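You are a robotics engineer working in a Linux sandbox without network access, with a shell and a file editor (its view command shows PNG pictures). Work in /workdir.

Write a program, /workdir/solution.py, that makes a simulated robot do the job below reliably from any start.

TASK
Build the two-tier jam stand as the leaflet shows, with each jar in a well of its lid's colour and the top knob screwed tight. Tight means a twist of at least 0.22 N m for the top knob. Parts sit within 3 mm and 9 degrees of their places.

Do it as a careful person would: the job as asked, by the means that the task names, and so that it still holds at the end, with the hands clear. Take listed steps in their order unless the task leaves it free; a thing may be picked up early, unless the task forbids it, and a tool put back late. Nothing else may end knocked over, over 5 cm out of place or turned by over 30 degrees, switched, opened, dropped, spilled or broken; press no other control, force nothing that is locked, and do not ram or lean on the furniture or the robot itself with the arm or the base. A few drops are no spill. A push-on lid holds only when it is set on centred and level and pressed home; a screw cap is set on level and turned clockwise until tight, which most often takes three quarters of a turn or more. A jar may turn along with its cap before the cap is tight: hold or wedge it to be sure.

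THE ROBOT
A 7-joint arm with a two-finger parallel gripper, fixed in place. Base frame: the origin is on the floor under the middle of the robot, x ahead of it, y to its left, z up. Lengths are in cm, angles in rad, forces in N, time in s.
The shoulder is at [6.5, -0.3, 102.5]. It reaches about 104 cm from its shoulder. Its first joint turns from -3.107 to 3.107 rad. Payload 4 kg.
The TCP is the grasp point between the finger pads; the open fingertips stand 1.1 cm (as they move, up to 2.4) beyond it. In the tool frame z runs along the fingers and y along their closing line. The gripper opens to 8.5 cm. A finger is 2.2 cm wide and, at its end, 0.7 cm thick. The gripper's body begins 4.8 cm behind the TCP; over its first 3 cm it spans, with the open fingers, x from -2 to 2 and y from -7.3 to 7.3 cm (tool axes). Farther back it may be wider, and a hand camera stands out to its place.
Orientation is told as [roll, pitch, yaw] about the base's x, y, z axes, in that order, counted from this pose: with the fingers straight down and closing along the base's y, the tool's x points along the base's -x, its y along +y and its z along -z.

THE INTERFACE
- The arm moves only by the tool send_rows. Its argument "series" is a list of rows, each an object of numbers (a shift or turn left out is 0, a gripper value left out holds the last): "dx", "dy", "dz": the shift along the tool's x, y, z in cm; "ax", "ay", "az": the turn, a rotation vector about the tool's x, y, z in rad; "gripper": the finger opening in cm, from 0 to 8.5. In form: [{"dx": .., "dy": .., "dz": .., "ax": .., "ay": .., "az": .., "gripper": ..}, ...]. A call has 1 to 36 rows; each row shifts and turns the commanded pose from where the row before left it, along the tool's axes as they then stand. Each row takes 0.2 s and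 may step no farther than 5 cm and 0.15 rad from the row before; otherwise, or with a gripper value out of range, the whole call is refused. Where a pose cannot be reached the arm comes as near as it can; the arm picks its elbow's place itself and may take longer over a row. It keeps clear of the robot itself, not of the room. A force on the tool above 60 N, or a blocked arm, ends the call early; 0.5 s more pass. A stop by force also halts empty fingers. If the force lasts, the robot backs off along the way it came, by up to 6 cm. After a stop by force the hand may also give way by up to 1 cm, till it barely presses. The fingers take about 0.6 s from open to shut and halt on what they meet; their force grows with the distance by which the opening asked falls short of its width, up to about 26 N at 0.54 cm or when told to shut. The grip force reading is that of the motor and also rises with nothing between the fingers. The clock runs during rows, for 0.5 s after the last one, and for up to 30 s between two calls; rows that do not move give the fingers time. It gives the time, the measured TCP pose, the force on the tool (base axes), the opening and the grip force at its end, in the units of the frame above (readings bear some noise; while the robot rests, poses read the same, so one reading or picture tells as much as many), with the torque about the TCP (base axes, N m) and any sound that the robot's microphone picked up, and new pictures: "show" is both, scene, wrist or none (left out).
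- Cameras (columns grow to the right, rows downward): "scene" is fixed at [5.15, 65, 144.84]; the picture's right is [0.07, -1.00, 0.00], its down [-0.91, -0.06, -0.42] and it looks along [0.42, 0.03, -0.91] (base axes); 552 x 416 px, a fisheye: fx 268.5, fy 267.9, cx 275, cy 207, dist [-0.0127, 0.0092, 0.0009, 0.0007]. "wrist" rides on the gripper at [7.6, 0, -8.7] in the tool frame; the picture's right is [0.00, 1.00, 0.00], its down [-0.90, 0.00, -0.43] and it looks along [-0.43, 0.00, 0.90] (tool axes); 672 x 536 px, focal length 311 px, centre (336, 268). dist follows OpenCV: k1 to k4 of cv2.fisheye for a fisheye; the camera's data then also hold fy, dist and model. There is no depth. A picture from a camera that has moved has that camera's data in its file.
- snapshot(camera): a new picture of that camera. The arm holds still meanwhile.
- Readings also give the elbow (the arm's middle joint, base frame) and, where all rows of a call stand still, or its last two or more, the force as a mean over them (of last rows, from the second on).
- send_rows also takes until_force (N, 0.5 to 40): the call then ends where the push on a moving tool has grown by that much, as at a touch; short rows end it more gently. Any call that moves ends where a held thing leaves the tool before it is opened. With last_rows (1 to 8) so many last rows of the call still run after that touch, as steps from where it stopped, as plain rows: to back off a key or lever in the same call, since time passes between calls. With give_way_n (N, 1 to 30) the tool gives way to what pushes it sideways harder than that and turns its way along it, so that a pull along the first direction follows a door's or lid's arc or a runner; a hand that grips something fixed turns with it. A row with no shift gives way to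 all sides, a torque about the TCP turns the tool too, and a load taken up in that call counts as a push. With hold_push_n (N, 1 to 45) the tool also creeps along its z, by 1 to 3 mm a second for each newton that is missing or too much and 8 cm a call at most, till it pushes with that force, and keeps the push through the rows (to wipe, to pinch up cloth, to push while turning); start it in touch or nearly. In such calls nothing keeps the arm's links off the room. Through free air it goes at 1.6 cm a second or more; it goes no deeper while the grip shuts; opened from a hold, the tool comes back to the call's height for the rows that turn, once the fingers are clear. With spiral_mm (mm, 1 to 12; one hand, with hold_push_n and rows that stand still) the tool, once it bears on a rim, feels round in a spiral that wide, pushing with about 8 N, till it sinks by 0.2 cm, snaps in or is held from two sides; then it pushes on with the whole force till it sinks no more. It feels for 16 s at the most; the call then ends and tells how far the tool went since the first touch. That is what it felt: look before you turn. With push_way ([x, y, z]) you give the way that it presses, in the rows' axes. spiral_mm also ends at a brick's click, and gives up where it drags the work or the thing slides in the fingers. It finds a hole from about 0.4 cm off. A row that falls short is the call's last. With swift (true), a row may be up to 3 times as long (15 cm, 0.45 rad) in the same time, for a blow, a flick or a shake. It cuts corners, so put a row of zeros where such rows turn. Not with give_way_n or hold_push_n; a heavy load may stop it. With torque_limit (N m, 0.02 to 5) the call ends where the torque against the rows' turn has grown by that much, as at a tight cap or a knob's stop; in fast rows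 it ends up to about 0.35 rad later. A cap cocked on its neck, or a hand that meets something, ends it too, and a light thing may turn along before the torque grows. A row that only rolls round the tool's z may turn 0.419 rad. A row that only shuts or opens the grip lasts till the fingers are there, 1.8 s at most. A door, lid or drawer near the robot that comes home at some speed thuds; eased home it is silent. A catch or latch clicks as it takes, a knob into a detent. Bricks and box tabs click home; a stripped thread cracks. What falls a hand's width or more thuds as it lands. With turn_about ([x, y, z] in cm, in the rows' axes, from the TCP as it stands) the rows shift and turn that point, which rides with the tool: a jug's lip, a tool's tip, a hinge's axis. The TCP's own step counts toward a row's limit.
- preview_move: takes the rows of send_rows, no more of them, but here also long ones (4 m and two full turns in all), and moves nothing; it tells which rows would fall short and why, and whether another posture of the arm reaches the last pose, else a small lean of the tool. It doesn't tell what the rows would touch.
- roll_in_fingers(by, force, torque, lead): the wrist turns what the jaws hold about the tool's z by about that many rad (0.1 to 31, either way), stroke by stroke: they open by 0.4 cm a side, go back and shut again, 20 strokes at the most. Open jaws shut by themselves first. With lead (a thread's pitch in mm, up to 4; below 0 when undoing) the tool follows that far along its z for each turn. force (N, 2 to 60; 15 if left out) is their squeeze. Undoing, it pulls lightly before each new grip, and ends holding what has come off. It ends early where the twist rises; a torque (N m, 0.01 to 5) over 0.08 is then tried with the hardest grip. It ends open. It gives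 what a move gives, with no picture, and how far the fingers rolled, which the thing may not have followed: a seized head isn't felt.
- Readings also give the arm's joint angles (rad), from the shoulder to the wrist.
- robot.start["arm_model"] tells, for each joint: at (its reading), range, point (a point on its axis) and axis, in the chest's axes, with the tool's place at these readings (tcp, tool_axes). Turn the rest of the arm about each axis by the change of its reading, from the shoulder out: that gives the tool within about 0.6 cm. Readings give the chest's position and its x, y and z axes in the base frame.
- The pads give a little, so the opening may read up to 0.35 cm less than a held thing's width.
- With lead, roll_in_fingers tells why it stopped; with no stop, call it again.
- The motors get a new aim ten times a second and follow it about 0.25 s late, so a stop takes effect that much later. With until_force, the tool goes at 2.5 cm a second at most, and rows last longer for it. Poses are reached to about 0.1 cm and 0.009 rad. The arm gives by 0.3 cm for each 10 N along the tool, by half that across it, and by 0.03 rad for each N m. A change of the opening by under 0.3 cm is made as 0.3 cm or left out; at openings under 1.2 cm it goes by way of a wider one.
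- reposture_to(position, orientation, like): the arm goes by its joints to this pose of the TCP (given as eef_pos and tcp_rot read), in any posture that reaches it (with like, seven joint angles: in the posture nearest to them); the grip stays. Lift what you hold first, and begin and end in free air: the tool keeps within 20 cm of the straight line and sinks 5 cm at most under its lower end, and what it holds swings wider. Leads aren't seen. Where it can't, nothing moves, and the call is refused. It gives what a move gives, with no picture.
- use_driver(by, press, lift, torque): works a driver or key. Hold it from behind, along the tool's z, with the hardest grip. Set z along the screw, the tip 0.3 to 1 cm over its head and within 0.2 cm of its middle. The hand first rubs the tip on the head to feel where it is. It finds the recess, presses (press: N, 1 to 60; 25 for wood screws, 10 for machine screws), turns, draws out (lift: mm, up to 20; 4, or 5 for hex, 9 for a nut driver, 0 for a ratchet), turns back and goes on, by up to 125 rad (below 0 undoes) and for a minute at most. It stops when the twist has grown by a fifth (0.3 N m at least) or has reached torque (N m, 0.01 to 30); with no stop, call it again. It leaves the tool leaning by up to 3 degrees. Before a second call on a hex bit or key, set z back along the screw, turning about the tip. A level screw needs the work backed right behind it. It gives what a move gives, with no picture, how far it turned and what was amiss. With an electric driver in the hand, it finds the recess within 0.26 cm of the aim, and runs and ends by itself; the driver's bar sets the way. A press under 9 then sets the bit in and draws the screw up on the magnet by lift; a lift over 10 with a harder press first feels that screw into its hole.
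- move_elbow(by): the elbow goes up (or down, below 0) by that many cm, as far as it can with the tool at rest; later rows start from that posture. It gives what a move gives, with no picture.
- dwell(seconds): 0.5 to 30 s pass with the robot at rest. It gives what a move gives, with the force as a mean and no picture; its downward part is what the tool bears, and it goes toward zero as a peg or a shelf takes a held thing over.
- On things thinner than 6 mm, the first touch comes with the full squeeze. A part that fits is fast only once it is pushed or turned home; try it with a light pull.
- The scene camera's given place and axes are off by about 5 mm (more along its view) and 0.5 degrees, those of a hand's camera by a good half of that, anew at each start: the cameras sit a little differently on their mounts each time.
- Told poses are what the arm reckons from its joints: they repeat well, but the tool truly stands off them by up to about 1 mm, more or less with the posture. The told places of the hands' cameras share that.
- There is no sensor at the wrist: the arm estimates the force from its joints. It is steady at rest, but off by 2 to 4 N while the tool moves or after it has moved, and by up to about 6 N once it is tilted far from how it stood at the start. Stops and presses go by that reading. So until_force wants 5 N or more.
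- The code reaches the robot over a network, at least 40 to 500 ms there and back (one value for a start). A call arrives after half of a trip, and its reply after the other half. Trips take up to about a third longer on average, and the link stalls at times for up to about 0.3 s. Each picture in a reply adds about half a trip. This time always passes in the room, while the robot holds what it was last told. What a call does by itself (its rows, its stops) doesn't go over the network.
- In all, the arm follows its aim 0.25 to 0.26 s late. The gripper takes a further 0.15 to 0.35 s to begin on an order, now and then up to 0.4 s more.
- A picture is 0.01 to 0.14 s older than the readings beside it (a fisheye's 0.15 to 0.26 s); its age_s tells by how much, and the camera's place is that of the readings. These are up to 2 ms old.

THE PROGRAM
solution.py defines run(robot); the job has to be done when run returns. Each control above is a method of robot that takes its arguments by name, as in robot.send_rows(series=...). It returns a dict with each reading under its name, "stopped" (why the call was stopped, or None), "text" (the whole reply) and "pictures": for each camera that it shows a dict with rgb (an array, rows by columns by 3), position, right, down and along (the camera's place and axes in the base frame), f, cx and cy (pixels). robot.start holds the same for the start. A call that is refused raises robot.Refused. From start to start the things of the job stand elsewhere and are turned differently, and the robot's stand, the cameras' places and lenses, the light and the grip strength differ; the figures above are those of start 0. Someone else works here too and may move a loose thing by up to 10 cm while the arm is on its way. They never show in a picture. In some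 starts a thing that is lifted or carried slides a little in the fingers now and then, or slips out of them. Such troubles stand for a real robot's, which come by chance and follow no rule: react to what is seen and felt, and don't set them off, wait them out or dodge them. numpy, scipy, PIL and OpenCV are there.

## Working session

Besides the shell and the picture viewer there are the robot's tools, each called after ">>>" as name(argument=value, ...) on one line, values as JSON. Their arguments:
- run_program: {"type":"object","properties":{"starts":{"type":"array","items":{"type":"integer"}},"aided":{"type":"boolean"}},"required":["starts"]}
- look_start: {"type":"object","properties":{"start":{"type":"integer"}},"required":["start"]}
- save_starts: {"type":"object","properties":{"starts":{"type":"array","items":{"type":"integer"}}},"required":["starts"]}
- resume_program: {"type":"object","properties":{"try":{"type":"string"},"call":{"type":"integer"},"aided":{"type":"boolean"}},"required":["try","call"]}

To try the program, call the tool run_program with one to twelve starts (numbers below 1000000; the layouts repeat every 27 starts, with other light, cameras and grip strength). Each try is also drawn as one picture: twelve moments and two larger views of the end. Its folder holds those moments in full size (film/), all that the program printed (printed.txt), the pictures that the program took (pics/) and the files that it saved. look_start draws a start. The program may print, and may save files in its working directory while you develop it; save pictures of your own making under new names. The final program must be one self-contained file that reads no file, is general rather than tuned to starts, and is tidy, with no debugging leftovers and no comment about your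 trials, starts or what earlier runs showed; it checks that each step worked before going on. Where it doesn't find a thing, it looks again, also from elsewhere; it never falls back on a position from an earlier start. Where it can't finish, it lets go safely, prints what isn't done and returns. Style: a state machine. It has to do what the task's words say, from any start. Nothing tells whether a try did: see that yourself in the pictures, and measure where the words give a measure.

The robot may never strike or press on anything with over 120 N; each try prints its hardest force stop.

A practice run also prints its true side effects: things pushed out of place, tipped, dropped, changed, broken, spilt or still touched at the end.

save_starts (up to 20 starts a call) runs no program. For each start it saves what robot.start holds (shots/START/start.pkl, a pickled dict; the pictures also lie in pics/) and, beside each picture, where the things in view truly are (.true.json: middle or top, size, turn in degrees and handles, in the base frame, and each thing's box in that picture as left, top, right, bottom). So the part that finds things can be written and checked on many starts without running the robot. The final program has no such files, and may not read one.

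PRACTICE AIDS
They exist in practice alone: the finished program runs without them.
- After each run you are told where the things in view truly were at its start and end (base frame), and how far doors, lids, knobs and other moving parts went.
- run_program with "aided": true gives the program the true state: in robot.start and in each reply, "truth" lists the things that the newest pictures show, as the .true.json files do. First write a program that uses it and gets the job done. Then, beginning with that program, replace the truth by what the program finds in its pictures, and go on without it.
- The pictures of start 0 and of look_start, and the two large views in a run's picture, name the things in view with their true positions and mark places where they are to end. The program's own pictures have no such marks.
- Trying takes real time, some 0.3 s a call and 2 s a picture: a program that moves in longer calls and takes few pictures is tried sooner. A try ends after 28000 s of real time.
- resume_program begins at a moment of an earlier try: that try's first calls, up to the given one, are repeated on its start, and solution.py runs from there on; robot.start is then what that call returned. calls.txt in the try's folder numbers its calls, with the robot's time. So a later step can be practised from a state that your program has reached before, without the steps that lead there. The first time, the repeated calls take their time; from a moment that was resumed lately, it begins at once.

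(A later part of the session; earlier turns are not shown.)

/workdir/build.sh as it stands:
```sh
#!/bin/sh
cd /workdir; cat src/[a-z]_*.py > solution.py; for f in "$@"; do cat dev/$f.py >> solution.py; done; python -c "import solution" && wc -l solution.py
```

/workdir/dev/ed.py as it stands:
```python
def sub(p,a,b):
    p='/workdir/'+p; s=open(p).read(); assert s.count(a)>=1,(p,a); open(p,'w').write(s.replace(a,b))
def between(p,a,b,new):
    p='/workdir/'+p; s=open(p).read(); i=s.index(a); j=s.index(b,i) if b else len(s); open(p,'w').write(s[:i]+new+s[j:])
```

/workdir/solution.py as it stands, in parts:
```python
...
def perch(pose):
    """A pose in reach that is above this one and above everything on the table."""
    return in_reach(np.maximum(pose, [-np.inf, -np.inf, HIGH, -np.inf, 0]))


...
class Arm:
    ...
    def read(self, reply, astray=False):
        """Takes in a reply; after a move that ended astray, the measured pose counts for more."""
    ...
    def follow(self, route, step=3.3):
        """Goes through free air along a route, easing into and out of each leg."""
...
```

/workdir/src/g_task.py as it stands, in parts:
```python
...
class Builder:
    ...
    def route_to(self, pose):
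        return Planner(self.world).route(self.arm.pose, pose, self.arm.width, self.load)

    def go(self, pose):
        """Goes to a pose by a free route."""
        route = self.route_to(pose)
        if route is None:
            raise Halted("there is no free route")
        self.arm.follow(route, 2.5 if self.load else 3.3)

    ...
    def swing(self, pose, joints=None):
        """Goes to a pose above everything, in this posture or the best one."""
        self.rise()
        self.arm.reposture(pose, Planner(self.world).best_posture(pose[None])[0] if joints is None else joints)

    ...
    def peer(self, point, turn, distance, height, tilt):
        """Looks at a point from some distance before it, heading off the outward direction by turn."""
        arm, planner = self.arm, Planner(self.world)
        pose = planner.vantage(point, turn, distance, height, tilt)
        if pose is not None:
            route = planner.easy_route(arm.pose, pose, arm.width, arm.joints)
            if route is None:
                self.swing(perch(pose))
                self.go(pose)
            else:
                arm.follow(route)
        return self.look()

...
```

View /workdir/pics/m36.png

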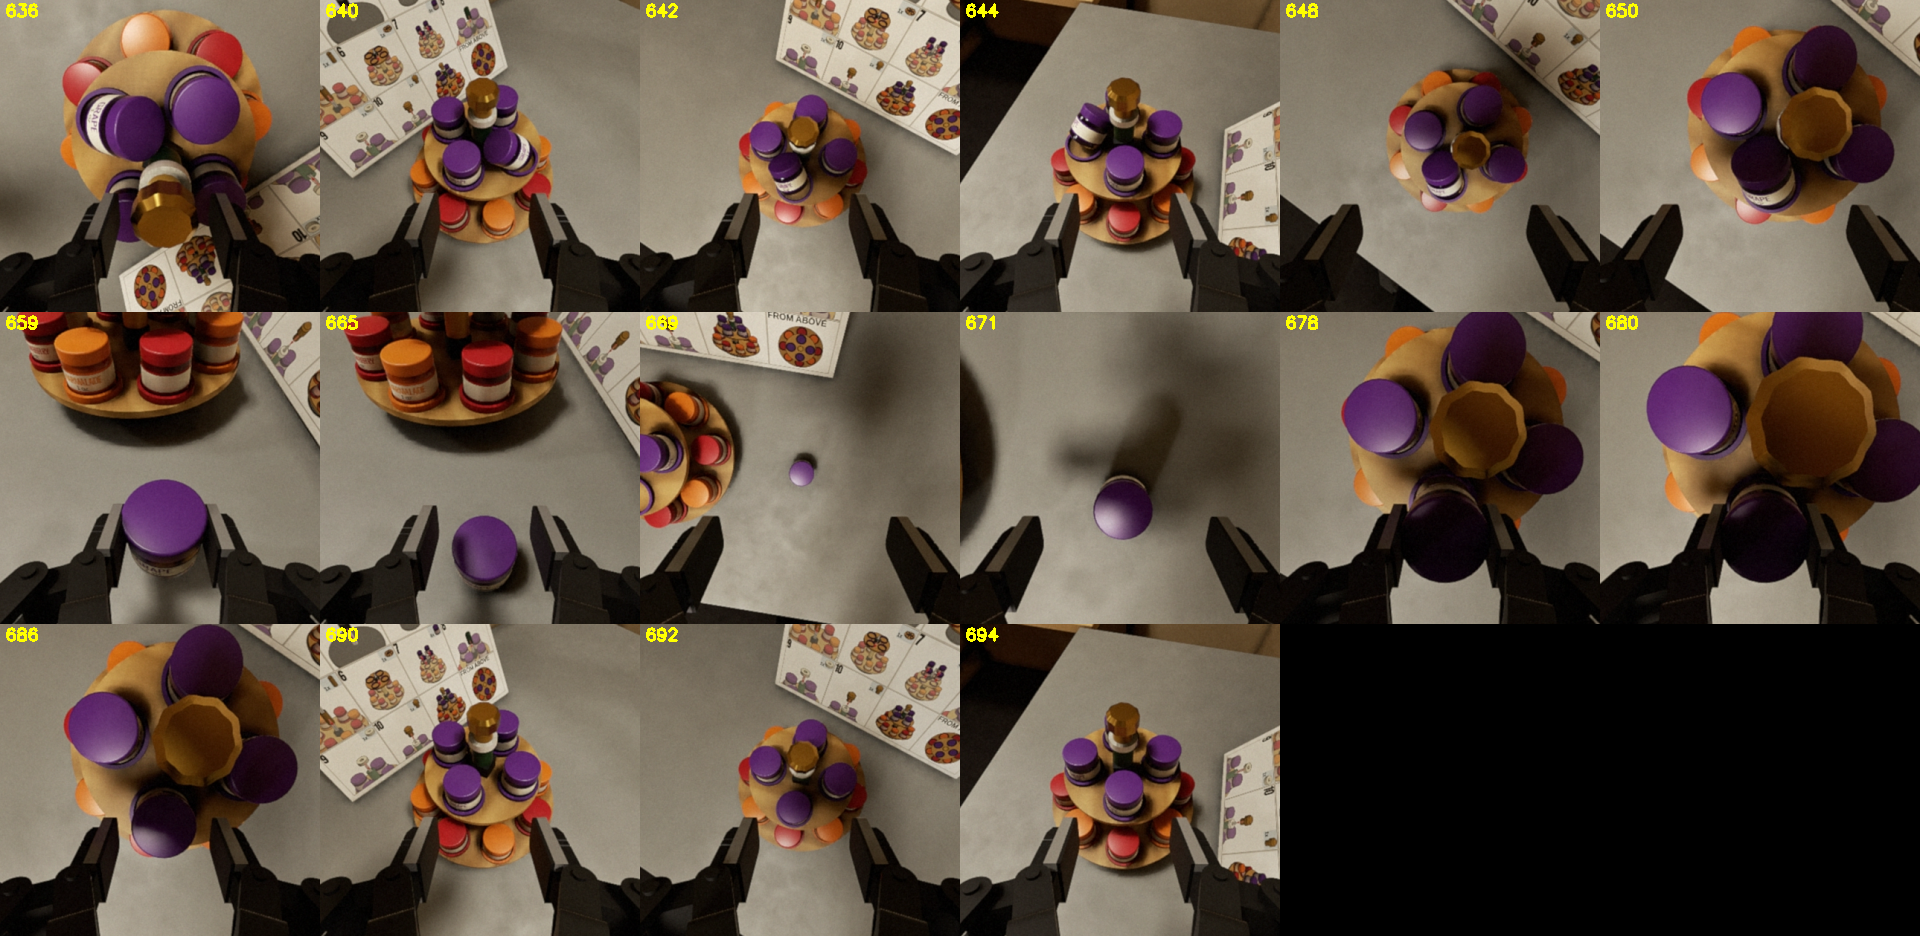

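```bash
cd /workdir && cat > dev/probe.py <<'E'

def run(robot):
    def tell(tag):
        r=robot.send_rows(series=[{}],show='wrist'); T=r['truth']; T=T['things'] if isinstance(T,dict) else T
        print(tag,r['time_s'],r['eef_pos'],r['grip_width'],[(t['centre'],t.get('tilt')) for t in T if 'grape' in t['name']])
    print(robot.start['text'][-260:].replace('\n',' | '))
    tell('before')
    r=robot.roll_in_fingers(by=4.0,lead=1.25,torque=0.4,force=25); print(r['text'].replace('\n',' | '))
    tell('after')
E
./build.sh probe
```

```text
2436 solution.py
```

>>> resume_program(try="035_start39", call=563, aided=true)

```text
start 39: the program ran to its end; ended at 1541 s after 3 calls; force stops 0; side effects: none; picture: runs/037_start39/film.png
truly, at the start (base frame, cm): jam stand foot middle [64.8, 27.6, 84.3], turned -96.0 degrees; large tier middle [62.2, 55.5, 75.4], turned -94.0 degrees; small tier middle [62.4, -1.2, 75.4], turned -83.0 degrees; strawberry jam jar middle [35.5, -14.5, 76.1], turned 134.0 degrees; marmalade jar middle [69.9, -20.4, 76.1], turned -62.0 degrees; strawberry jam jar middle [50.7, 33.7, 76.1], turned -5.0 degrees; marmalade jar middle [50.0, 17.3, 76.1], turned -178.0 degrees; strawberry jam jar middle [66.5, 13.0, 76.1], turned -8.0 degrees; marmalade jar middle [59.4, -16.9, 76.1], turned -111.0 degrees; strawberry jam jar middle [45.2, -30.7, 76.1], turned -141.0 degrees; marmalade jar middle [38.1, 16.6, 76.1], turned 112.0 degrees; grape jelly jar middle [36.5, 7.8, 76.1], turned 161.0 degrees; grape jelly jar middle [49.8, 7.4, 76.1], turned 77.0 degrees; grape jelly jar middle [50.8, -0.9, 76.1], turned -91.0 degrees; grape jelly jar middle [44.9, -7.2, 76.1], turned -106.0 degrees; short black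 sleeve middle [46.3, 66.3, 75.0], turned -94.0 degrees
truly, at the end (base frame, cm): large tier middle [59.5, 30.8, 79.4], turned -75.0 degrees; small tier middle [59.5, 30.8, 87.4], turned -73.0 degrees; strawberry jam jar middle [61.8, 22.4, 80.8], turned -179.0 degrees; marmalade jar middle [55.2, 23.3, 80.8], turned -19.0 degrees; strawberry jam jar middle [67.9, 33.0, 80.8], turned 8.0 degrees; marmalade jar middle [52.0, 35.1, 80.8], turned -63.0 degrees; strawberry jam jar middle [51.2, 28.5, 80.8], turned -41.0 degrees; marmalade jar middle [67.1, 26.4, 80.8], turned 122.0 degrees; grape jelly jar middle [58.1, 35.5, 88.8], turned -150.0 degrees; grape jelly jar middle [64.3, 32.2, 88.8], turned 96.0 degrees; grape jelly jar middle [61.0, 26.0, 88.8], turned -34.0 degrees; grape jelly jar middle [54.8, 29.4, 88.8], turned -65.0 degrees; green sleeve middle [59.6, 30.9, 90.5], turned 168.0 degrees; thick washer middle [59.6, 30.9, 92.6], turned -17.0 degrees; top knob middle [59.5, 30.8, 94.8], turned -47.0 degrees; jam stand leaflet middle [86.4, 26.3, 87.3], turned -90.0 degrees
ce: 0.1 | joint angles: [0.339, 0.86, -0.489, 0.864, 0.363, 1.485, 1.817] | elbow: [36.1, 9.91, 130.2] | joints allow a turn about the tool's z of: [5.411, -1.396] | chest position: [-0.01, -0.01, 102.49] | chest axes: [[1.0, 0.0, 0.0], [0.0, 1.0, 0.0], [0.0, 0.0, 1.0]]
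before 1527.8 [59.53, 30.8, 96.79] 5.05 [([58.1, 35.5, 88.8], 0), ([64.3, 32.3, 88.8], 0), ([61.0, 26.0, 88.8], 0), ([54.8, 29.4, 88.8], 0)]
time_s: 1539.5 | eef_pos: [59.56, 30.85, 96.74] | tcp_rot: [-0.002, 0.0, 1.66] | contact_force: [1.8, 1.1, -1.3] | mean force: [1.76, 1.04, -1.26] | moment: [-0.15, 0.62, -0.18] | grip_width: 5.05 | grip_force: 0.1 | joint angles: [0.653, 0.819, 0.339, 0.888, -0.246, 1.466, -1.873] | elbow: [30.91, 18.31, 131.1] | chest position: [-0.01, -0.01, 102.49] | chest axes: [[1.0, 0.0, 0.0], [0.0, 1.0, 0.0], [0.0, 0.0, 1.0]] | fingers rolled: 3.997 | strokes: 2
after 1540.5 [59.56, 30.85, 96.74] 5.05 [([58.1, 35.5, 88.8], 0), ([64.3, 32.2, 88.8], 0), ([61.0, 26.0, 88.8], 0), ([54.8, 29.4, 88.8], 0)]
```

```bash
cd /workdir && python - <<'E'
exec(open('/workdir/dev/ed.py').read())
sub('src/g_task.py','''                self.swing(perch(pose))
                self.go(pose)
            else:
                arm.follow(route)
''','''                self.swing(perch(pose))
                route = self.route_to(pose)
            if route is not None:
                arm.follow(route)
''')
E
./build.sh; awk 'length>120' solution.py | wc -l; diff solution.py keep/solution_v23.py
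cat > /tmp/fall_cmp.py <<'E'
import os,sys
os.environ['OMP_NUM_THREADS']=os.environ['OPENBLAS_NUM_THREADS']='1'; os.environ['FALL']='0.15'
SRC=sys.argv.pop(1); a,b=open('/workdir/dev/t_sim.py').read().split('for s in (map')
exec(a)
for f in sorted(glob.glob(f'/workdir/{SRC}/[a-z]_*.py')): exec(compile(open(f).read(),f,'exec'))
exec('for s in (map'+b)
E
(timeout 560 python /tmp/fall_cmp.py src_v23 > /tmp/f_a.txt 2>&1 &); timeout 560 python /tmp/fall_cmp.py src > /tmp/f_b.txt 2>&1; for f in a b; do echo $f; grep -v "foot r" /tmp/f_$f.txt | awk '{n=gsub(/\*/,"*"); printf "%d%s/%ss ", n, ($0~/STUCK|Error/?"STUCK":""), $NF}'; echo; done
```

```text
2427 solution.py
0
664,676d663
< def tip_to_match(views, jar, place):
<     """Takes a jar as tipped from the place where it stood, if that matches the pictures clearly better."""
<     fits = [jar.copy()]
<     for lean, angle in combinations((0.3, 0.55, 0.8), np.arange(14) * np.pi / 7):
<         jar.axes = rot(lean * way(angle + np.pi / 2))
<         jar.origin = place + jar.radius * (way(angle) - jar.axes @ way(angle))
<         adjust([(jar, views)], propped, reaches=(6, 4, 3, 2, 1.5))
<         fits.append(Thing(jar.kind, jar.origin, jar.axes, np.mean([view.support(jar) for view in views]) - 0.1))
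<     best = max(fits, key=lambda fit: fit.score)
<     jar.take_pose(best)
<     jar.score = best.score
< 
< 
1200d1186
<                 tip_to_match(seen, jar, nominal.origin)
1492,1493c1478,1479
<         self.turn = abs(thing.lean - place.lean)  # how far the part is turned over on the way
<         self.lift = 3.5 if self.turn > 0.5 or (thing.aloft and self.kind in TIERS) else 1.0
---
>         self.turning = abs(thing.lean - place.lean) > 0.7
>         self.lift = 3.5 if self.turning or (thing.aloft and self.kind in TIERS) else 1.0
1550c1536
<         return TURNING_TILTS if self.turn > 1.2 else TILTS
---
>         return TURNING_TILTS if self.turning else TILTS
1779,1784d1764
< def leads_on(world, thing, spot):
<     """Whether a part is due and could be brought to the stand from a spot."""
<     (places, base), moved = open_places(world), resting(thing.kind, spot, 0.0, thing.yaw)
<     return any(Planner(world, thing).transfer(Job(moved, place, base)) for place in places if place.kind == thing.kind)
< 
< 
1789,1790c1769
<     planner = Planner(world, thing)
<     spots = sorted(free_spots(world, thing, site), key=lambda spot: not leads_on(world, thing, spot))[:4]
---
>     spots, planner = list(islice(free_spots(world, thing, site), 4)), Planner(world, thing)
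2034,2035c2013,2014
<                 route = self.route_to(pose)
<             if route is not None:
---
>                 self.go(pose)
>             else:
a
5/14s 9/14s 5/11s 4STUCK/12s 6/12s 5/12s 4/20s 5STUCK/14s 11/32s 5STUCK/10s 12/42s 3/10s 
b
5/16s 9/17s 5/14s 4STUCK/14s 6/13s 5/13s 4/21s 5STUCK/19s 11/37s 5STUCK/12s 12/57s 3/10s 
```

```bash
cd /workdir && grep -B1 STUCK /tmp/f_b.txt | cut -c1-420
```

```text
19 foot r 54 missing {'top knob': 1}
   *pur[1>0](r69 h1.1 t1.05 1s) *gre(r58 h-0.0 t0.30 1s) *red(r53 h0.0 t0.00 1s) *red(r68 h0.0 t0.30 2s) STUCK top knob[] 14
--
12 foot r 65 missing {'top knob': 1}
   *pur[1>0](r44 h-0.9 t-0.52 2s) *bla[1>0](r79 h2.4 t-0.52 4s) *bra[1>0](r47 h1.0 t-0.52 2s) *red(r56 h-0.0 t0.30 1s) *foo(r65 h-0.6 t0.93 1s) STUCK top knob[(72, 15)] 19
--
21 foot r 62 missing {'green sleeve': 1}
   *pur[1>1](r54 h-0.2 t0.30 1s) *pur[1>0](r58 h2.3 t-0.52 1s) *ora[1>1](r48 h0.1 t-0.15 1s) *ora[1>0](r57 h2.3 t-0.52 1s) *foo(r62 h0.6 t0.93 1s) STUCK green sleeve[] 12
```

```bash
cd /workdir && ./build.sh && rm -rf src_v24 && cp -r src src_v24 && cp solution.py keep/solution_v24.py && md5sum solution.py && grep -n "truth\|open(\|pickle\|hook" solution.py; tail -4 solution.py
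```

```text
2427 solution.py
16df5411a0597af8e87e97c3ce579cb3  solution.py


def run(robot):
    Builder(robot).work()
```

>>> run_program(starts=[169,172,173,174,175,176,178,179,180,181,184,186])

```text
start 169: the program ran to its end; ended at 1715 s after 579 calls; force stops 0; side effects: none; picture: runs/038_start169/film.png
truly, at the start (base frame, cm): jam stand foot middle [55.9, 52.1, 84.3], turned -114.0 degrees; large tier middle [37.9, 72.2, 75.4], turned -124.0 degrees; small tier middle [89.0, 27.6, 75.4], turned 109.0 degrees; strawberry jam jar middle [76.4, -3.3, 76.1], turned 171.0 degrees; marmalade jar middle [64.4, 21.1, 76.1], turned 58.0 degrees; strawberry jam jar middle [40.3, 46.6, 76.1], turned -10.0 degrees; marmalade jar middle [54.5, 25.5, 76.1], turned 126.0 degrees; strawberry jam jar middle [59.5, 15.4, 76.1], turned -136.0 degrees; marmalade jar middle [68.7, 34.9, 76.1], turned 27.0 degrees; strawberry jam jar middle [66.0, 11.3, 76.1], turned 89.0 degrees; marmalade jar middle [96.9, 7.6, 76.1], turned 146.0 degrees; grape jelly jar middle [43.4, 37.9, 76.1], turned -83.0 degrees; grape jelly jar middle [72.9, 5.3, 76.1], turned -89.0 degrees; grape jelly jar middle [62.8, 30.2, 76.1], turned 139.0 degrees; grape jelly jar middle [72.5, 23.8, 76.1], turned -35.0 degrees; short black sleeve middle [15.8, 57.4, 75.0], turned 11.0 degrees
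truly, at the end (base frame, cm): large tier middle [48.6, 44.7, 79.4], turned -117.0 degrees; small tier middle [48.6, 44.6, 87.4], turned 151.0 degrees; strawberry jam jar middle [44.6, 37.0, 80.8], turned -172.0 degrees; marmalade jar middle [51.2, 36.4, 80.8], turned 77.0 degrees; strawberry jam jar middle [52.5, 52.3, 80.8], turned -14.0 degrees; marmalade jar middle [56.9, 47.3, 80.8], turned 171.0 degrees; strawberry jam jar middle [56.3, 40.6, 80.8], turned -97.0 degrees; marmalade jar middle [45.9, 53.0, 80.8], turned 35.0 degrees; strawberry jam jar middle [40.9, 48.7, 80.8], turned 134.0 degrees; marmalade jar middle [40.3, 42.1, 80.8], turned -153.0 degrees; grape jelly jar middle [44.1, 47.0, 88.8], turned -122.0 degrees; grape jelly jar middle [46.2, 40.2, 88.8], turned -50.0 degrees; grape jelly jar middle [50.9, 48.9, 88.8], turned 160.0 degrees; grape jelly jar middle [52.9, 42.3, 88.8], turned -58.0 degrees; green sleeve middle [48.6, 44.6, 90.5], turned 76.0 degrees; thick washer middle [48.6, 44.6, 92.6], turned -180.0 degrees
The stand is built, with each jar in its well and the knob tight.

start 172: the program ran to its end; ended at 1510 s after 566 calls; force stops 0; side effects: none; picture: runs/038_start172/film.png
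truly, at the start (base frame, cm): jam stand foot middle [22.0, 42.9, 84.3], turned 63.0 degrees; large tier middle [17.6, 73.4, 75.4], turned 45.0 degrees; small tier middle [54.2, 45.4, 75.4], turned -40.0 degrees; strawberry jam jar middle [37.5, 39.3, 76.1], turned -131.0 degrees; marmalade jar middle [69.5, 42.4, 76.1], turned 88.0 degrees; strawberry jam jar middle [37.8, 30.7, 76.1], turned 53.0 degrees; marmalade jar middle [42.4, 25.1, 76.1], turned -43.0 degrees; strawberry jam jar middle [28.7, 59.0, 76.1], turned 60.0 degrees; marmalade jar middle [51.5, 22.0, 76.1], turned -37.0 degrees; strawberry jam jar middle [63.8, 24.2, 76.1], turned -110.0 degrees; marmalade jar middle [34.7, 23.8, 76.1], turned -35.0 degrees; grape jelly jar middle [7.9, 50.1, 76.1], turned 55.0 degrees; grape jelly jar middle [53.2, 8.8, 76.1], turned -27.0 degrees; grape jelly jar middle [31.1, 32.8, 76.1], turned -52.0 degrees; grape jelly jar middle [44.9, 14.2, 76.1], turned 163.0 degrees; short black sleeve middle [-1.6, 52.4, 75.0], turned -31.0 degrees
truly, at the end (base frame, cm): large tier middle [22.0, 42.9, 79.4], turned 63.0 degrees; small tier middle [22.0, 42.9, 87.4], turned -29.0 degrees; strawberry jam jar middle [25.9, 50.7, 80.8], turned -84.0 degrees; marmalade jar middle [24.7, 34.7, 80.8], turned 101.0 degrees; strawberry jam jar middle [29.8, 38.9, 80.8], turned 83.0 degrees; marmalade jar middle [30.3, 45.6, 80.8], turned -46.0 degrees; strawberry jam jar middle [14.4, 46.8, 80.8], turned 56.0 degrees; marmalade jar middle [13.8, 40.2, 80.8], turned 17.0 degrees; strawberry jam jar middle [18.2, 35.2, 80.8], turned -32.0 degrees; marmalade jar middle [19.3, 51.1, 80.8], turned -14.0 degrees; grape jelly jar middle [24.4, 47.2, 88.8], turned 5.0 degrees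; grape jelly jar middle [19.7, 38.5, 88.8], turned 33.0 degrees; grape jelly jar middle [17.7, 45.3, 88.8], turned 19.0 degrees; grape jelly jar middle [26.5, 40.5, 88.8], turned -124.0 degrees; green sleeve middle [22.0, 42.9, 90.5], turned 169.0 degrees; thick washer middle [22.1, 43.0, 92.6], turned -39.0 degrees
The stand is built, with each jar in its well and the knob tight.

start 173: the program ran to its end; ended at 1966 s after 696 calls; force stops 0; side effects: none; picture: runs/038_start173/film.png
truly, at the start (base frame, cm): jam stand foot middle [51.2, 56.3, 84.3], turned 62.0 degrees; large tier middle [25.8, 72.2, 75.4], turned -50.0 degrees; small tier middle [73.9, 48.7, 75.4], turned -64.0 degrees; strawberry jam jar middle [64.5, 13.1, 76.1], turned 104.0 degrees; marmalade jar middle [70.7, 31.1, 76.1], turned -48.0 degrees; strawberry jam jar middle [23.9, 50.6, 76.1], turned -123.0 degrees; marmalade jar middle [70.7, 7.3, 76.1], turned 9.0 degrees; strawberry jam jar middle [57.0, 33.3, 76.1], turned 133.0 degrees; marmalade jar middle [63.6, 25.4, 76.1], turned -175.0 degrees; strawberry jam jar middle [53.5, 19.7, 76.1], turned 175.0 degrees; marmalade jar middle [39.9, 33.3, 76.1], turned 136.0 degrees; grape jelly jar middle [32.3, 40.4, 76.1], turned -140.0 degrees; grape jelly jar middle [54.8, 41.9, 76.1], turned 139.0 degrees; grape jelly jar middle [46.8, 29.4, 76.1], turned 169.0 degrees; grape jelly jar middle [82.0, 33.9, 76.1], turned -78.0 degrees; short black sleeve middle [32.3, 51.4, 75.0], turned 154.0 degrees
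truly, at the end (base frame, cm): large tier middle [42.8, 51.0, 79.4], turned -36.0 degrees; small tier middle [42.8, 51.0, 87.4], turned -36.0 degrees; strawberry jam jar middle [37.7, 44.0, 80.8], turned 174.0 degrees; marmalade jar middle [44.1, 42.4, 80.8], turned -26.0 degrees; strawberry jam jar middle [47.9, 58.1, 80.8], turned -123.0 degrees; marmalade jar middle [34.2, 49.7, 80.8], turned 69.0 degrees; strawberry jam jar middle [49.7, 45.8, 80.8], turned 146.0 degrees; marmalade jar middle [41.4, 59.5, 80.8], turned -156.0 degrees; strawberry jam jar middle [35.8, 56.1, 80.8], turned -178.0 degrees; marmalade jar middle [51.4, 52.3, 80.8], turned 171.0 degrees; grape jelly jar middle [38.8, 53.9, 88.8], turned -169.0 degrees; grape jelly jar middle [45.7, 55.0, 88.8], turned 76.0 degrees; grape jelly jar middle [46.8, 48.1, 88.8], turned 152.0 degrees; grape jelly jar middle [40.0, 47.0, 88.8], turned -48.0 degrees; green sleeve middle [42.9, 51.0, 90.5], turned 144.0 degrees; thick washer middle [42.8, 51.0, 92.6], turned 90.0 degrees
CARRY: stopped in row 11: the held thing left the tool; the commanded pose is now the measured one
The green sleeve has slipped out of the fingers.
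The stand is built, with each jar in its well and the knob tight.

start 174: the program ran to its end; ended at 1713 s after 612 calls; force stops 0; side effects: none; picture: runs/038_start174/film.png
truly, at the start (base frame, cm): jam stand foot middle [64.8, 27.6, 84.3], turned -96.0 degrees; large tier middle [62.2, 55.5, 75.4], turned -94.0 degrees; small tier middle [62.4, -1.2, 75.4], turned -83.0 degrees; strawberry jam jar middle [35.5, -14.5, 76.1], turned 134.0 degrees; marmalade jar middle [69.9, -20.4, 76.1], turned -62.0 degrees; strawberry jam jar middle [50.7, 33.7, 76.1], turned -5.0 degrees; marmalade jar middle [50.0, 17.3, 76.1], turned -178.0 degrees; strawberry jam jar middle [66.5, 13.0, 76.1], turned -8.0 degrees; marmalade jar middle [59.4, -16.9, 76.1], turned -111.0 degrees; strawberry jam jar middle [45.2, -30.7, 76.1], turned -141.0 degrees; marmalade jar middle [38.1, 16.6, 76.1], turned 112.0 degrees; grape jelly jar middle [36.5, 7.8, 76.1], turned 161.0 degrees; grape jelly jar middle [49.8, 7.4, 76.1], turned 77.0 degrees; grape jelly jar middle [50.8, -0.9, 76.1], turned -91.0 degrees; grape jelly jar middle [44.9, -7.2, 76.1], turned -106.0 degrees; short black sleeve middle [46.3, 66.3, 75.0], turned -94.0 degrees
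truly, at the end (base frame, cm): large tier middle [59.3, 30.7, 79.4], turned -75.0 degrees; small tier middle [59.3, 30.7, 87.4], turned -74.0 degrees; strawberry jam jar middle [61.6, 22.3, 80.8], turned 141.0 degrees; marmalade jar middle [55.0, 23.2, 80.8], turned -15.0 degrees; strawberry jam jar middle [56.9, 39.1, 80.8], turned -18.0 degrees; marmalade jar middle [63.5, 38.3, 80.8], turned 163.0 degrees; strawberry jam jar middle [67.7, 33.1, 80.8], turned -37.0 degrees; marmalade jar middle [51.7, 35.0, 80.8], turned -56.0 degrees; strawberry jam jar middle [51.0, 28.4, 80.8], turned -42.0 degrees; marmalade jar middle [66.8, 26.4, 80.8], turned 106.0 degrees; grape jelly jar middle [57.9, 35.4, 88.8], turned -106.0 degrees; grape jelly jar middle [64.0, 32.0, 88.8], turned 94.0 degrees; grape jelly jar middle [60.7, 25.8, 88.8], turned -34.0 degrees; grape jelly jar middle [54.5, 29.2, 88.8], turned -65.0 degrees; green sleeve middle [59.2, 30.8, 90.5], turned 168.0 degrees; thick washer middle [59.3, 30.7, 92.6], turned -8.0 degrees
The stand is built, with each jar in its well and the knob tight.

start 175: the program did not end by itself; ended at 88 s after 28 calls; force stops 0; side effects: none; picture: runs/038_start175/film.png
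truly, at the start (base frame, cm): jam stand foot middle [49.6, 47.9, 84.3], turned -143.0 degrees; large tier middle [24.9, 65.0, 75.4], turned 33.0 degrees; small tier middle [73.8, 32.3, 75.4], turned -129.0 degrees; strawberry jam jar middle [82.2, 19.1, 76.1], turned 133.0 degrees; marmalade jar middle [76.4, -1.7, 76.1], turned -123.0 degrees; strawberry jam jar middle [57.0, 26.7, 76.1], turned 6.0 degrees; marmalade jar middle [61.5, 19.8, 76.1], turned -44.0 degrees; strawberry jam jar middle [68.4, 47.2, 76.1], turned 7.0 degrees; marmalade jar middle [68.6, 16.4, 76.1], turned -136.0 degrees; strawberry jam jar middle [71.8, 5.4, 76.1], turned 4.0 degrees; marmalade jar middle [39.0, 32.5, 76.1], turned 43.0 degrees; grape jelly jar middle [49.6, 20.6, 76.1], turned -30.0 degrees; grape jelly jar middle [80.2, 8.2, 76.1], turned -35.0 degrees; grape jelly jar middle [47.5, 29.1, 76.1], turned 102.0 degrees; grape jelly jar middle [61.7, 38.2, 76.1], turned -124.0 degrees; short black sleeve middle [37.3, 53.0, 75.0], turned 78.0 degrees
truly, at the end (base frame, cm): jam stand foot middle [49.6, 47.9, 84.3], turned -143.0 degrees; large tier middle [24.9, 65.0, 75.4], turned 33.0 degrees; small tier middle [73.8, 32.3, 75.4], turned -129.0 degrees; strawberry jam jar middle [82.2, 19.1, 76.1], turned 133.0 degrees; marmalade jar middle [76.4, -1.7, 76.1], turned -123.0 degrees; strawberry jam jar middle [57.0, 26.7, 76.1], turned 6.0 degrees; marmalade jar middle [61.5, 19.8, 76.1], turned -44.0 degrees; strawberry jam jar middle [68.4, 47.2, 76.1], turned 7.0 degrees; marmalade jar middle [68.6, 16.4, 76.1], turned -136.0 degrees; strawberry jam jar middle [71.8, 5.4, 76.1], turned 4.0 degrees; marmalade jar middle [39.0, 32.5, 76.1], turned 43.0 degrees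; grape jelly jar middle [49.6, 20.6, 76.1], turned -30.0 degrees; grape jelly jar middle [80.2, 8.2, 76.1], turned -35.0 degrees; grape jelly jar middle [47.5, 29.1, 76.1], turned 102.0 degrees; grape jelly jar middle [61.7, 38.2, 76.1], turned -124.0 degrees; short black sleeve middle [37.3, 53.0, 75.0], turned 78.0 degrees

start 176: the program ran to its end; ended at 1614 s after 580 calls; force stops 0; side effects: none; picture: runs/038_start176/film.png
truly, at the start (base frame, cm): jam stand foot middle [49.3, 53.4, 84.3], turned -150.0 degrees; large tier middle [28.1, 65.9, 75.4], turned -47.0 degrees; small tier middle [67.4, 41.6, 75.4], turned -8.0 degrees; strawberry jam jar middle [64.4, 19.7, 76.1], turned -137.0 degrees; marmalade jar middle [72.9, 22.7, 76.1], turned 133.0 degrees; strawberry jam jar middle [55.4, 29.8, 76.1], turned -108.0 degrees; marmalade jar middle [52.6, 21.2, 76.1], turned -25.0 degrees; strawberry jam jar middle [48.6, 36.5, 76.1], turned -134.0 degrees; marmalade jar middle [40.4, 33.2, 76.1], turned 118.0 degrees; strawberry jam jar middle [67.6, 10.1, 76.1], turned 87.0 degrees; marmalade jar middle [87.7, 34.0, 76.1], turned -19.0 degrees; grape jelly jar middle [45.7, 28.0, 76.1], turned 154.0 degrees; grape jelly jar middle [79.8, 15.4, 76.1], turned 152.0 degrees; grape jelly jar middle [76.5, 8.9, 76.1], turned 83.0 degrees; grape jelly jar middle [72.0, 4.0, 76.1], turned 154.0 degrees; short black sleeve middle [6.0, 66.9, 75.0], turned -180.0 degrees
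truly, at the end (base frame, cm): large tier middle [42.7, 51.3, 79.4], turned -50.0 degrees; small tier middle [42.6, 51.3, 87.4], turned 42.0 degrees; strawberry jam jar middle [48.3, 44.6, 80.8], turned -91.0 degrees; marmalade jar middle [34.0, 52.1, 80.8], turned 176.0 degrees; strawberry jam jar middle [37.0, 57.9, 80.8], turned -91.0 degrees; marmalade jar middle [51.3, 50.5, 80.8], turned 15.0 degrees; strawberry jam jar middle [49.4, 56.8, 80.8], turned -153.0 degrees; marmalade jar middle [43.5, 59.9, 80.8], turned 117.0 degrees; strawberry jam jar middle [36.0, 45.6, 80.8], turned -180.0 degrees; marmalade jar middle [41.9, 42.7, 80.8], turned 8.0 degrees; grape jelly jar middle [46.3, 54.6, 88.8], turned 173.0 degrees; grape jelly jar middle [39.3, 55.0, 88.8], turned -161.0 degrees; grape jelly jar middle [46.0, 47.6, 88.8], turned 156.0 degrees; grape jelly jar middle [38.9, 47.9, 88.8], turned -155.0 degrees; green sleeve middle [42.6, 51.4, 90.5], turned 125.0 degrees; thick washer middle [42.6, 51.3, 92.6], turned 152.0 degrees
The stand is built, with each jar in its well and the knob tight.

start 178: the program ran to its end; ended at 1681 s after 593 calls; force stops 0; side effects: none; picture: runs/038_start178/film.png
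truly, at the start (base frame, cm): jam stand foot middle [35.1, 45.9, 84.3], turned -39.0 degrees; large tier middle [12.5, 68.3, 75.4], turned 130.0 degrees; small tier middle [52.7, 40.2, 75.4], turned 50.0 degrees; strawberry jam jar middle [59.3, 12.7, 76.1], turned -49.0 degrees; marmalade jar middle [59.4, 25.8, 76.1], turned -45.0 degrees; strawberry jam jar middle [43.0, 30.5, 76.1], turned 139.0 degrees; marmalade jar middle [37.6, 22.1, 76.1], turned 118.0 degrees; strawberry jam jar middle [44.1, 57.3, 76.1], turned -1.0 degrees; marmalade jar middle [19.2, 38.5, 76.1], turned -42.0 degrees; strawberry jam jar middle [48.6, 14.9, 76.1], turned 56.0 degrees; marmalade jar middle [74.4, 26.6, 76.1], turned -121.0 degrees; grape jelly jar middle [28.2, 35.0, 76.1], turned -110.0 degrees; grape jelly jar middle [59.5, 3.8, 76.1], turned -23.0 degrees; grape jelly jar middle [70.6, 47.2, 76.1], turned 170.0 degrees; grape jelly jar middle [68.2, 11.4, 76.1], turned 122.0 degrees; short black sleeve middle [4.4, 53.1, 75.0], turned 95.0 degrees
truly, at the end (base frame, cm): large tier middle [35.1, 45.9, 79.4], turned -129.0 degrees; small tier middle [35.1, 45.9, 87.4], turned 51.0 degrees; strawberry jam jar middle [29.7, 39.1, 80.8], turned 26.0 degrees; marmalade jar middle [26.5, 44.9, 80.8], turned -5.0 degrees; strawberry jam jar middle [40.5, 52.6, 80.8], turned 142.0 degrees; marmalade jar middle [43.7, 46.7, 80.8], turned 165.0 degrees; strawberry jam jar middle [41.8, 40.4, 80.8], turned -9.0 degrees; marmalade jar middle [34.1, 54.5, 80.8], turned -64.0 degrees; strawberry jam jar middle [28.3, 51.4, 80.8], turned 89.0 degrees; marmalade jar middle [35.9, 37.3, 80.8], turned -93.0 degrees; grape jelly jar middle [38.2, 49.7, 88.8], turned -111.0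 degrees; grape jelly jar middle [31.9, 42.0, 88.8], turned 31.0 degrees; grape jelly jar middle [31.2, 49.0, 88.8], turned 167.0 degrees; grape jelly jar middle [38.9, 42.7, 88.8], turned -165.0 degrees; green sleeve middle [35.1, 45.9, 90.5], turned 20.0 degrees; thick washer middle [35.1, 45.9, 92.6], turned 21.0 degrees
The stand is built, with each jar in its well and the knob tight.

start 179: the program ran to its end; ended at 1560 s after 514 calls; force stops 0; side effects: none; picture: runs/038_start179/film.png
truly, at the start (base frame, cm): jam stand foot middle [50.6, 34.3, 84.3], turned 131.0 degrees; large tier middle [20.3, 62.4, 75.4], turned 33.0 degrees; small tier middle [65.4, 23.5, 75.4], turned -44.0 degrees; strawberry jam jar middle [55.1, 2.9, 76.1], turned -163.0 degrees; marmalade jar middle [81.4, -3.6, 76.1], turned -142.0 degrees; strawberry jam jar middle [31.3, 25.3, 76.1], turned -37.0 degrees; marmalade jar middle [40.1, 22.4, 76.1], turned 174.0 degrees; strawberry jam jar middle [53.6, 49.4, 76.1], turned 50.0 degrees; marmalade jar middle [49.4, 18.1, 76.1], turned -72.0 degrees; strawberry jam jar middle [52.2, 11.2, 76.1], turned 147.0 degrees; marmalade jar middle [64.6, 1.2, 76.1], turned -61.0 degrees; grape jelly jar middle [60.3, 8.8, 76.1], turned -174.0 degrees; grape jelly jar middle [70.9, 10.9, 76.1], turned -127.0 degrees; grape jelly jar middle [81.1, 21.5, 76.1], turned 177.0 degrees; grape jelly jar middle [70.4, -8.0, 76.1], turned 133.0 degrees; short black sleeve middle [37.8, 39.0, 75.0], turned 90.0 degrees
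truly, at the end (base frame, cm): large tier middle [50.6, 34.3, 79.4], turned 41.0 degrees; small tier middle [50.6, 34.3, 87.4], turned 132.0 degrees; strawberry jam jar middle [44.0, 28.7, 80.8], turned -160.0 degrees; marmalade jar middle [42.0, 35.0, 80.8], turned -97.0 degrees; strawberry jam jar middle [56.3, 27.8, 80.8], turned -68.0 degrees; marmalade jar middle [59.2, 33.6, 80.8], turned 171.0 degrees; strawberry jam jar middle [57.2, 39.9, 80.8], turned 25.0 degrees; marmalade jar middle [51.2, 42.9, 80.8], turned -82.0 degrees; strawberry jam jar middle [45.0, 41.0, 80.8], turned -177.0 degrees; marmalade jar middle [50.0, 25.7, 80.8], turned -18.0 degrees; grape jelly jar middle [54.3, 37.6, 88.8], turned -146.0 degrees; grape jelly jar middle [53.9, 30.7, 88.8], turned -134.0 degrees; grape jelly jar middle [47.4, 38.1, 88.8], turned 173.0 degrees; grape jelly jar middle [46.9, 31.1, 88.8], turned 178.0 degrees; green sleeve middle [50.6, 34.3, 90.5], turned 179.0 degrees; thick washer middle [50.7, 34.3, 92.6], turned 10.0 degrees
The stand is built, with each jar in its well and the knob tight.

start 180: the program ran to its end; ended at 1641 s after 583 calls; force stops 0; side effects: none; picture: runs/038_start180/film.png
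truly, at the start (base frame, cm): jam stand foot middle [49.3, 30.6, 84.3], turned -55.0 degrees; large tier middle [27.3, 52.5, 75.4], turned -54.0 degrees; small tier middle [67.3, 20.6, 75.4], turned -63.0 degrees; strawberry jam jar middle [63.9, -8.6, 76.1], turned -100.0 degrees; marmalade jar middle [79.1, 0.5, 76.1], turned 15.0 degrees; strawberry jam jar middle [42.8, 18.8, 76.1], turned 115.0 degrees; marmalade jar middle [48.4, -0.4, 76.1], turned -118.0 degrees; strawberry jam jar middle [60.4, 38.0, 76.1], turned 92.0 degrees; marmalade jar middle [55.5, -11.0, 76.1], turned 174.0 degrees; strawberry jam jar middle [73.4, -3.8, 76.1], turned -75.0 degrees; marmalade jar middle [51.6, 14.2, 76.1], turned -26.0 degrees; grape jelly jar middle [32.2, 20.2, 76.1], turned 156.0 degrees; grape jelly jar middle [68.5, 3.0, 76.1], turned 52.0 degrees; grape jelly jar middle [60.4, 7.4, 76.1], turned 17.0 degrees; grape jelly jar middle [76.7, 9.9, 76.1], turned -16.0 degrees; short black sleeve middle [20.6, 32.0, 75.0], turned 80.0 degrees
truly, at the end (base frame, cm): large tier middle [49.4, 30.6, 79.4], turned -145.0 degrees; small tier middle [49.3, 30.6, 87.4], turned 35.0 degrees; marmalade jar middle [40.9, 32.1, 80.8], turned 57.0 degrees; strawberry jam jar middle [56.5, 35.6, 80.8], turned 136.0 degrees; strawberry jam jar middle [54.3, 23.4, 80.8], turned 81.0 degrees; marmalade jar middle [47.8, 22.1, 80.8], turned -146.0 degrees; strawberry jam jar middle [42.2, 25.7, 80.8], turned -82.0 degrees; marmalade jar middle [57.9, 29.0, 80.8], turned -1.0 degrees; grape jelly jar middle [53.4, 33.4, 88.8], turned 155.0 degrees; grape jelly jar middle [46.5, 34.7, 88.8], turned 59.0 degrees; grape jelly jar middle [52.1, 26.5, 88.8], turned 8.0 degrees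; grape jelly jar middle [45.2, 27.7, 88.8], turned 11.0 degrees; green sleeve middle [49.4, 30.6, 90.5], turned -134.0 degrees; thick washer middle [49.4, 30.5, 92.6], turned -147.0 degrees; top knob middle [49.4, 30.6, 94.8], turned 60.0 degrees
The stand is built, with each jar in its well and the knob tight.

start 181: the program ran to its end; ended at 1844 s after 643 calls; force stops 0; side effects: none; picture: runs/038_start181/film.png
truly, at the start (base frame, cm): jam stand foot middle [59.2, 8.1, 84.3], turned -84.0 degrees; large tier middle [53.3, 36.6, 75.4], turned -85.0 degrees; small tier middle [73.0, -15.0, 75.4], turned -76.0 degrees; strawberry jam jar middle [61.3, -42.2, 76.1], turned 80.0 degrees; marmalade jar middle [60.1, -24.5, 76.1], turned -139.0 degrees; strawberry jam jar middle [73.7, 7.5, 76.1], turned -176.0 degrees; marmalade jar middle [42.7, -14.4, 76.1], turned -66.0 degrees; strawberry jam jar middle [58.2, -5.8, 76.1], turned 33.0 degrees; marmalade jar middle [80.7, -28.8, 76.1], turned -176.0 degrees; strawberry jam jar middle [55.6, -35.8, 76.1], turned -148.0 degrees; marmalade jar middle [47.2, -22.5, 76.1], turned 111.0 degrees; grape jelly jar middle [47.2, -4.4, 76.1], turned -65.0 degrees; grape jelly jar middle [47.4, -35.5, 76.1], turned -112.0 degrees; grape jelly jar middle [74.5, -0.6, 76.1], turned -86.0 degrees; grape jelly jar middle [52.1, -14.5, 76.1], turned 74.0 degrees; short black sleeve middle [38.6, 13.0, 75.0], turned -66.0 degrees
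truly, at the end (base frame, cm): large tier middle [59.2, 8.1, 79.4], turned -174.0 degrees; small tier middle [59.1, 8.1, 87.4], turned 8.0 degrees; strawberry jam jar middle [50.5, 7.2, 80.8], turned 171.0 degrees; marmalade jar middle [65.8, 2.5, 80.8], turned -98.0 degrees; strawberry jam jar middle [58.4, 16.8, 80.8], turned 180.0 degrees; marmalade jar middle [64.6, 14.9, 80.8], turned -20.0 degrees; strawberry jam jar middle [67.8, 9.0, 80.8], turned 46.0 degrees; marmalade jar middle [53.6, 1.5, 80.8], turned -138.0 degrees; strawberry jam jar middle [60.0, -0.5, 80.8], turned -113.0 degrees; marmalade jar middle [52.4, 13.6, 80.8], turned 156.0 degrees; grape jelly jar middle [64.1, 8.8, 88.8], turned -64.0 degrees; grape jelly jar middle [54.3, 7.4, 88.8], turned -66.0 degrees; grape jelly jar middle [58.4, 13.0, 88.8], turned -10.0 degrees; grape jelly jar middle [59.9, 3.3, 88.8], turned 46.0 degrees; green sleeve middle [59.2, 8.2, 90.5], turned -170.0 degrees; thick washer middle [59.2, 8.2, 92.6], turned 46.0 degrees
CARRY: stopped in row 10: the held thing left the tool; the commanded pose is now the measured one
The top knob has slipped out of the fingers.
The stand is built, with each jar in its well and the knob tight.

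start 184: the program ran to its end; ended at 1844 s after 616 calls; force stops 0; side effects: none; picture: runs/038_start184/film.png
truly, at the start (base frame, cm): jam stand foot middle [45.0, 42.1, 84.3], turned 41.0 degrees; large tier middle [26.2, 68.3, 75.4], turned -21.0 degrees; small tier middle [68.8, 36.6, 75.4], turned 43.0 degrees; strawberry jam jar middle [70.1, 11.2, 76.1], turned -179.0 degrees; marmalade jar middle [48.6, 14.7, 76.1], turned -100.0 degrees; strawberry jam jar middle [54.1, 32.5, 76.1], turned -173.0 degrees; marmalade jar middle [43.5, 21.5, 76.1], turned -43.0 degrees; strawberry jam jar middle [60.1, 53.5, 76.1], turned 161.0 degrees; marmalade jar middle [55.7, 21.6, 76.1], turned 57.0 degrees; strawberry jam jar middle [62.0, 8.0, 76.1], turned -40.0 degrees; marmalade jar middle [80.0, 5.5, 76.1], turned -4.0 degrees; grape jelly jar middle [28.9, 36.1, 76.1], turned 114.0 degrees; grape jelly jar middle [76.9, 18.9, 76.1], turned 108.0 degrees; grape jelly jar middle [65.0, 1.2, 76.1], turned 14.0 degrees; grape jelly jar middle [59.0, 14.5, 76.1], turned -24.0 degrees; short black sleeve middle [38.5, 52.9, 75.0], turned -138.0 degrees
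truly, at the end (base frame, cm): large tier middle [45.0, 42.1, 79.4], turned 41.0 degrees; small tier middle [45.0, 42.1, 87.4], turned 131.0 degrees; strawberry jam jar middle [50.7, 35.4, 80.8], turned -136.0 degrees; marmalade jar middle [36.4, 42.8, 80.8], turned -68.0 degrees; strawberry jam jar middle [39.3, 48.7, 80.8], turned -166.0 degrees; marmalade jar middle [45.6, 50.7, 80.8], turned -35.0 degrees; strawberry jam jar middle [51.7, 47.8, 80.8], turned -138.0 degrees; marmalade jar middle [53.7, 41.4, 80.8], turned 135.0 degrees; strawberry jam jar middle [38.4, 36.5, 80.8], turned -23.0 degrees; marmalade jar middle [44.4, 33.5, 80.8], turned 31.0 degrees; grape jelly jar middle [48.7, 45.4, 88.8], turned 118.0 degrees; grape jelly jar middle [48.3, 38.4, 88.8], turned 165.0 degrees; grape jelly jar middle [41.3, 38.8, 88.8], turned 59.0 degrees; grape jelly jar middle [41.7, 45.9, 88.8], turned 40.0 degrees; green sleeve middle [45.0, 42.1, 90.5], turned 174.0 degrees; thick washer middle [45.1, 42.1, 92.6], turned -44.0 degrees
CARRY: stopped in row 9: the held thing left the tool; the commanded pose is now the measured one
The red jar has slipped out of the fingers.
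The stand is built, with each jar in its well and the knob tight.

start 186: the program ran to its end; ended at 1651 s after 643 calls; force stops 0; side effects: none; picture: runs/038_start186/film.png
truly, at the start (base frame, cm): jam stand foot middle [48.3, 44.3, 84.3], turned -42.0 degrees; large tier middle [30.4, 71.7, 75.4], turned 53.0 degrees; small tier middle [84.4, 35.5, 75.4], turned -140.0 degrees; strawberry jam jar middle [68.6, 16.8, 76.1], turned -170.0 degrees; marmalade jar middle [64.8, 44.8, 76.1], turned 153.0 degrees; strawberry jam jar middle [41.4, 24.0, 76.1], turned -40.0 degrees; marmalade jar middle [46.3, 30.0, 76.1], turned -89.0 degrees; strawberry jam jar middle [45.3, 59.1, 76.1], turned 118.0 degrees; marmalade jar middle [37.1, 37.0, 76.1], turned -131.0 degrees; strawberry jam jar middle [60.8, 11.4, 76.1], turned -93.0 degrees; marmalade jar middle [57.4, 28.4, 76.1], turned -61.0 degrees; grape jelly jar middle [67.9, 4.3, 76.1], turned -32.0 degrees; grape jelly jar middle [62.5, 33.7, 76.1], turned 97.0 degrees; grape jelly jar middle [91.0, 22.5, 76.1], turned -23.0 degrees; grape jelly jar middle [50.5, 23.5, 76.1], turned 21.0 degrees; short black sleeve middle [16.9, 56.7, 75.0], turned 35.0 degrees
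truly, at the end (base frame, cm): large tier middle [48.3, 44.3, 79.4], turned 47.0 degrees; small tier middle [48.4, 44.3, 87.4], turned -133.0 degrees; strawberry jam jar middle [42.0, 50.2, 80.8], turned -164.0 degrees; marmalade jar middle [57.0, 44.6, 80.8], turned -128.0 degrees; strawberry jam jar middle [54.8, 38.3, 80.8], turned -22.0 degrees; marmalade jar middle [39.7, 43.9, 80.8], turned -57.0 degrees; strawberry jam jar middle [54.2, 50.7, 80.8], turned 87.0 degrees; marmalade jar middle [48.7, 35.7, 80.8], turned -137.0 degrees; strawberry jam jar middle [42.5, 38.0, 80.8], turned -89.0 degrees; marmalade jar middle [47.9, 52.9, 80.8], turned -64.0 degrees; grape jelly jar middle [44.7, 47.6, 88.8], turned 45.0 degrees; grape jelly jar middle [51.7, 47.9, 88.8], turned 142.0 degrees; grape jelly jar middle [45.1, 40.7, 88.8], turned 9.0 degrees; grape jelly jar middle [52.1, 40.9, 88.8], turned 9.0 degrees; green sleeve middle [48.4, 44.3, 90.5], turned 36.0 degrees; thick washer middle [48.4, 44.3, 92.6], turned 118.0 degrees
CARRY: stopped in row 6: the held thing left the tool; the commanded pose is now the measured one
The orange jar has slipped out of the fingers.
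CARRY: stopped in row 8: the held thing left the tool; the commanded pose is now the measured one
The brass sleeve has slipped out of the fingers.
The stand is built, with each jar in its well and the knob tight.
```

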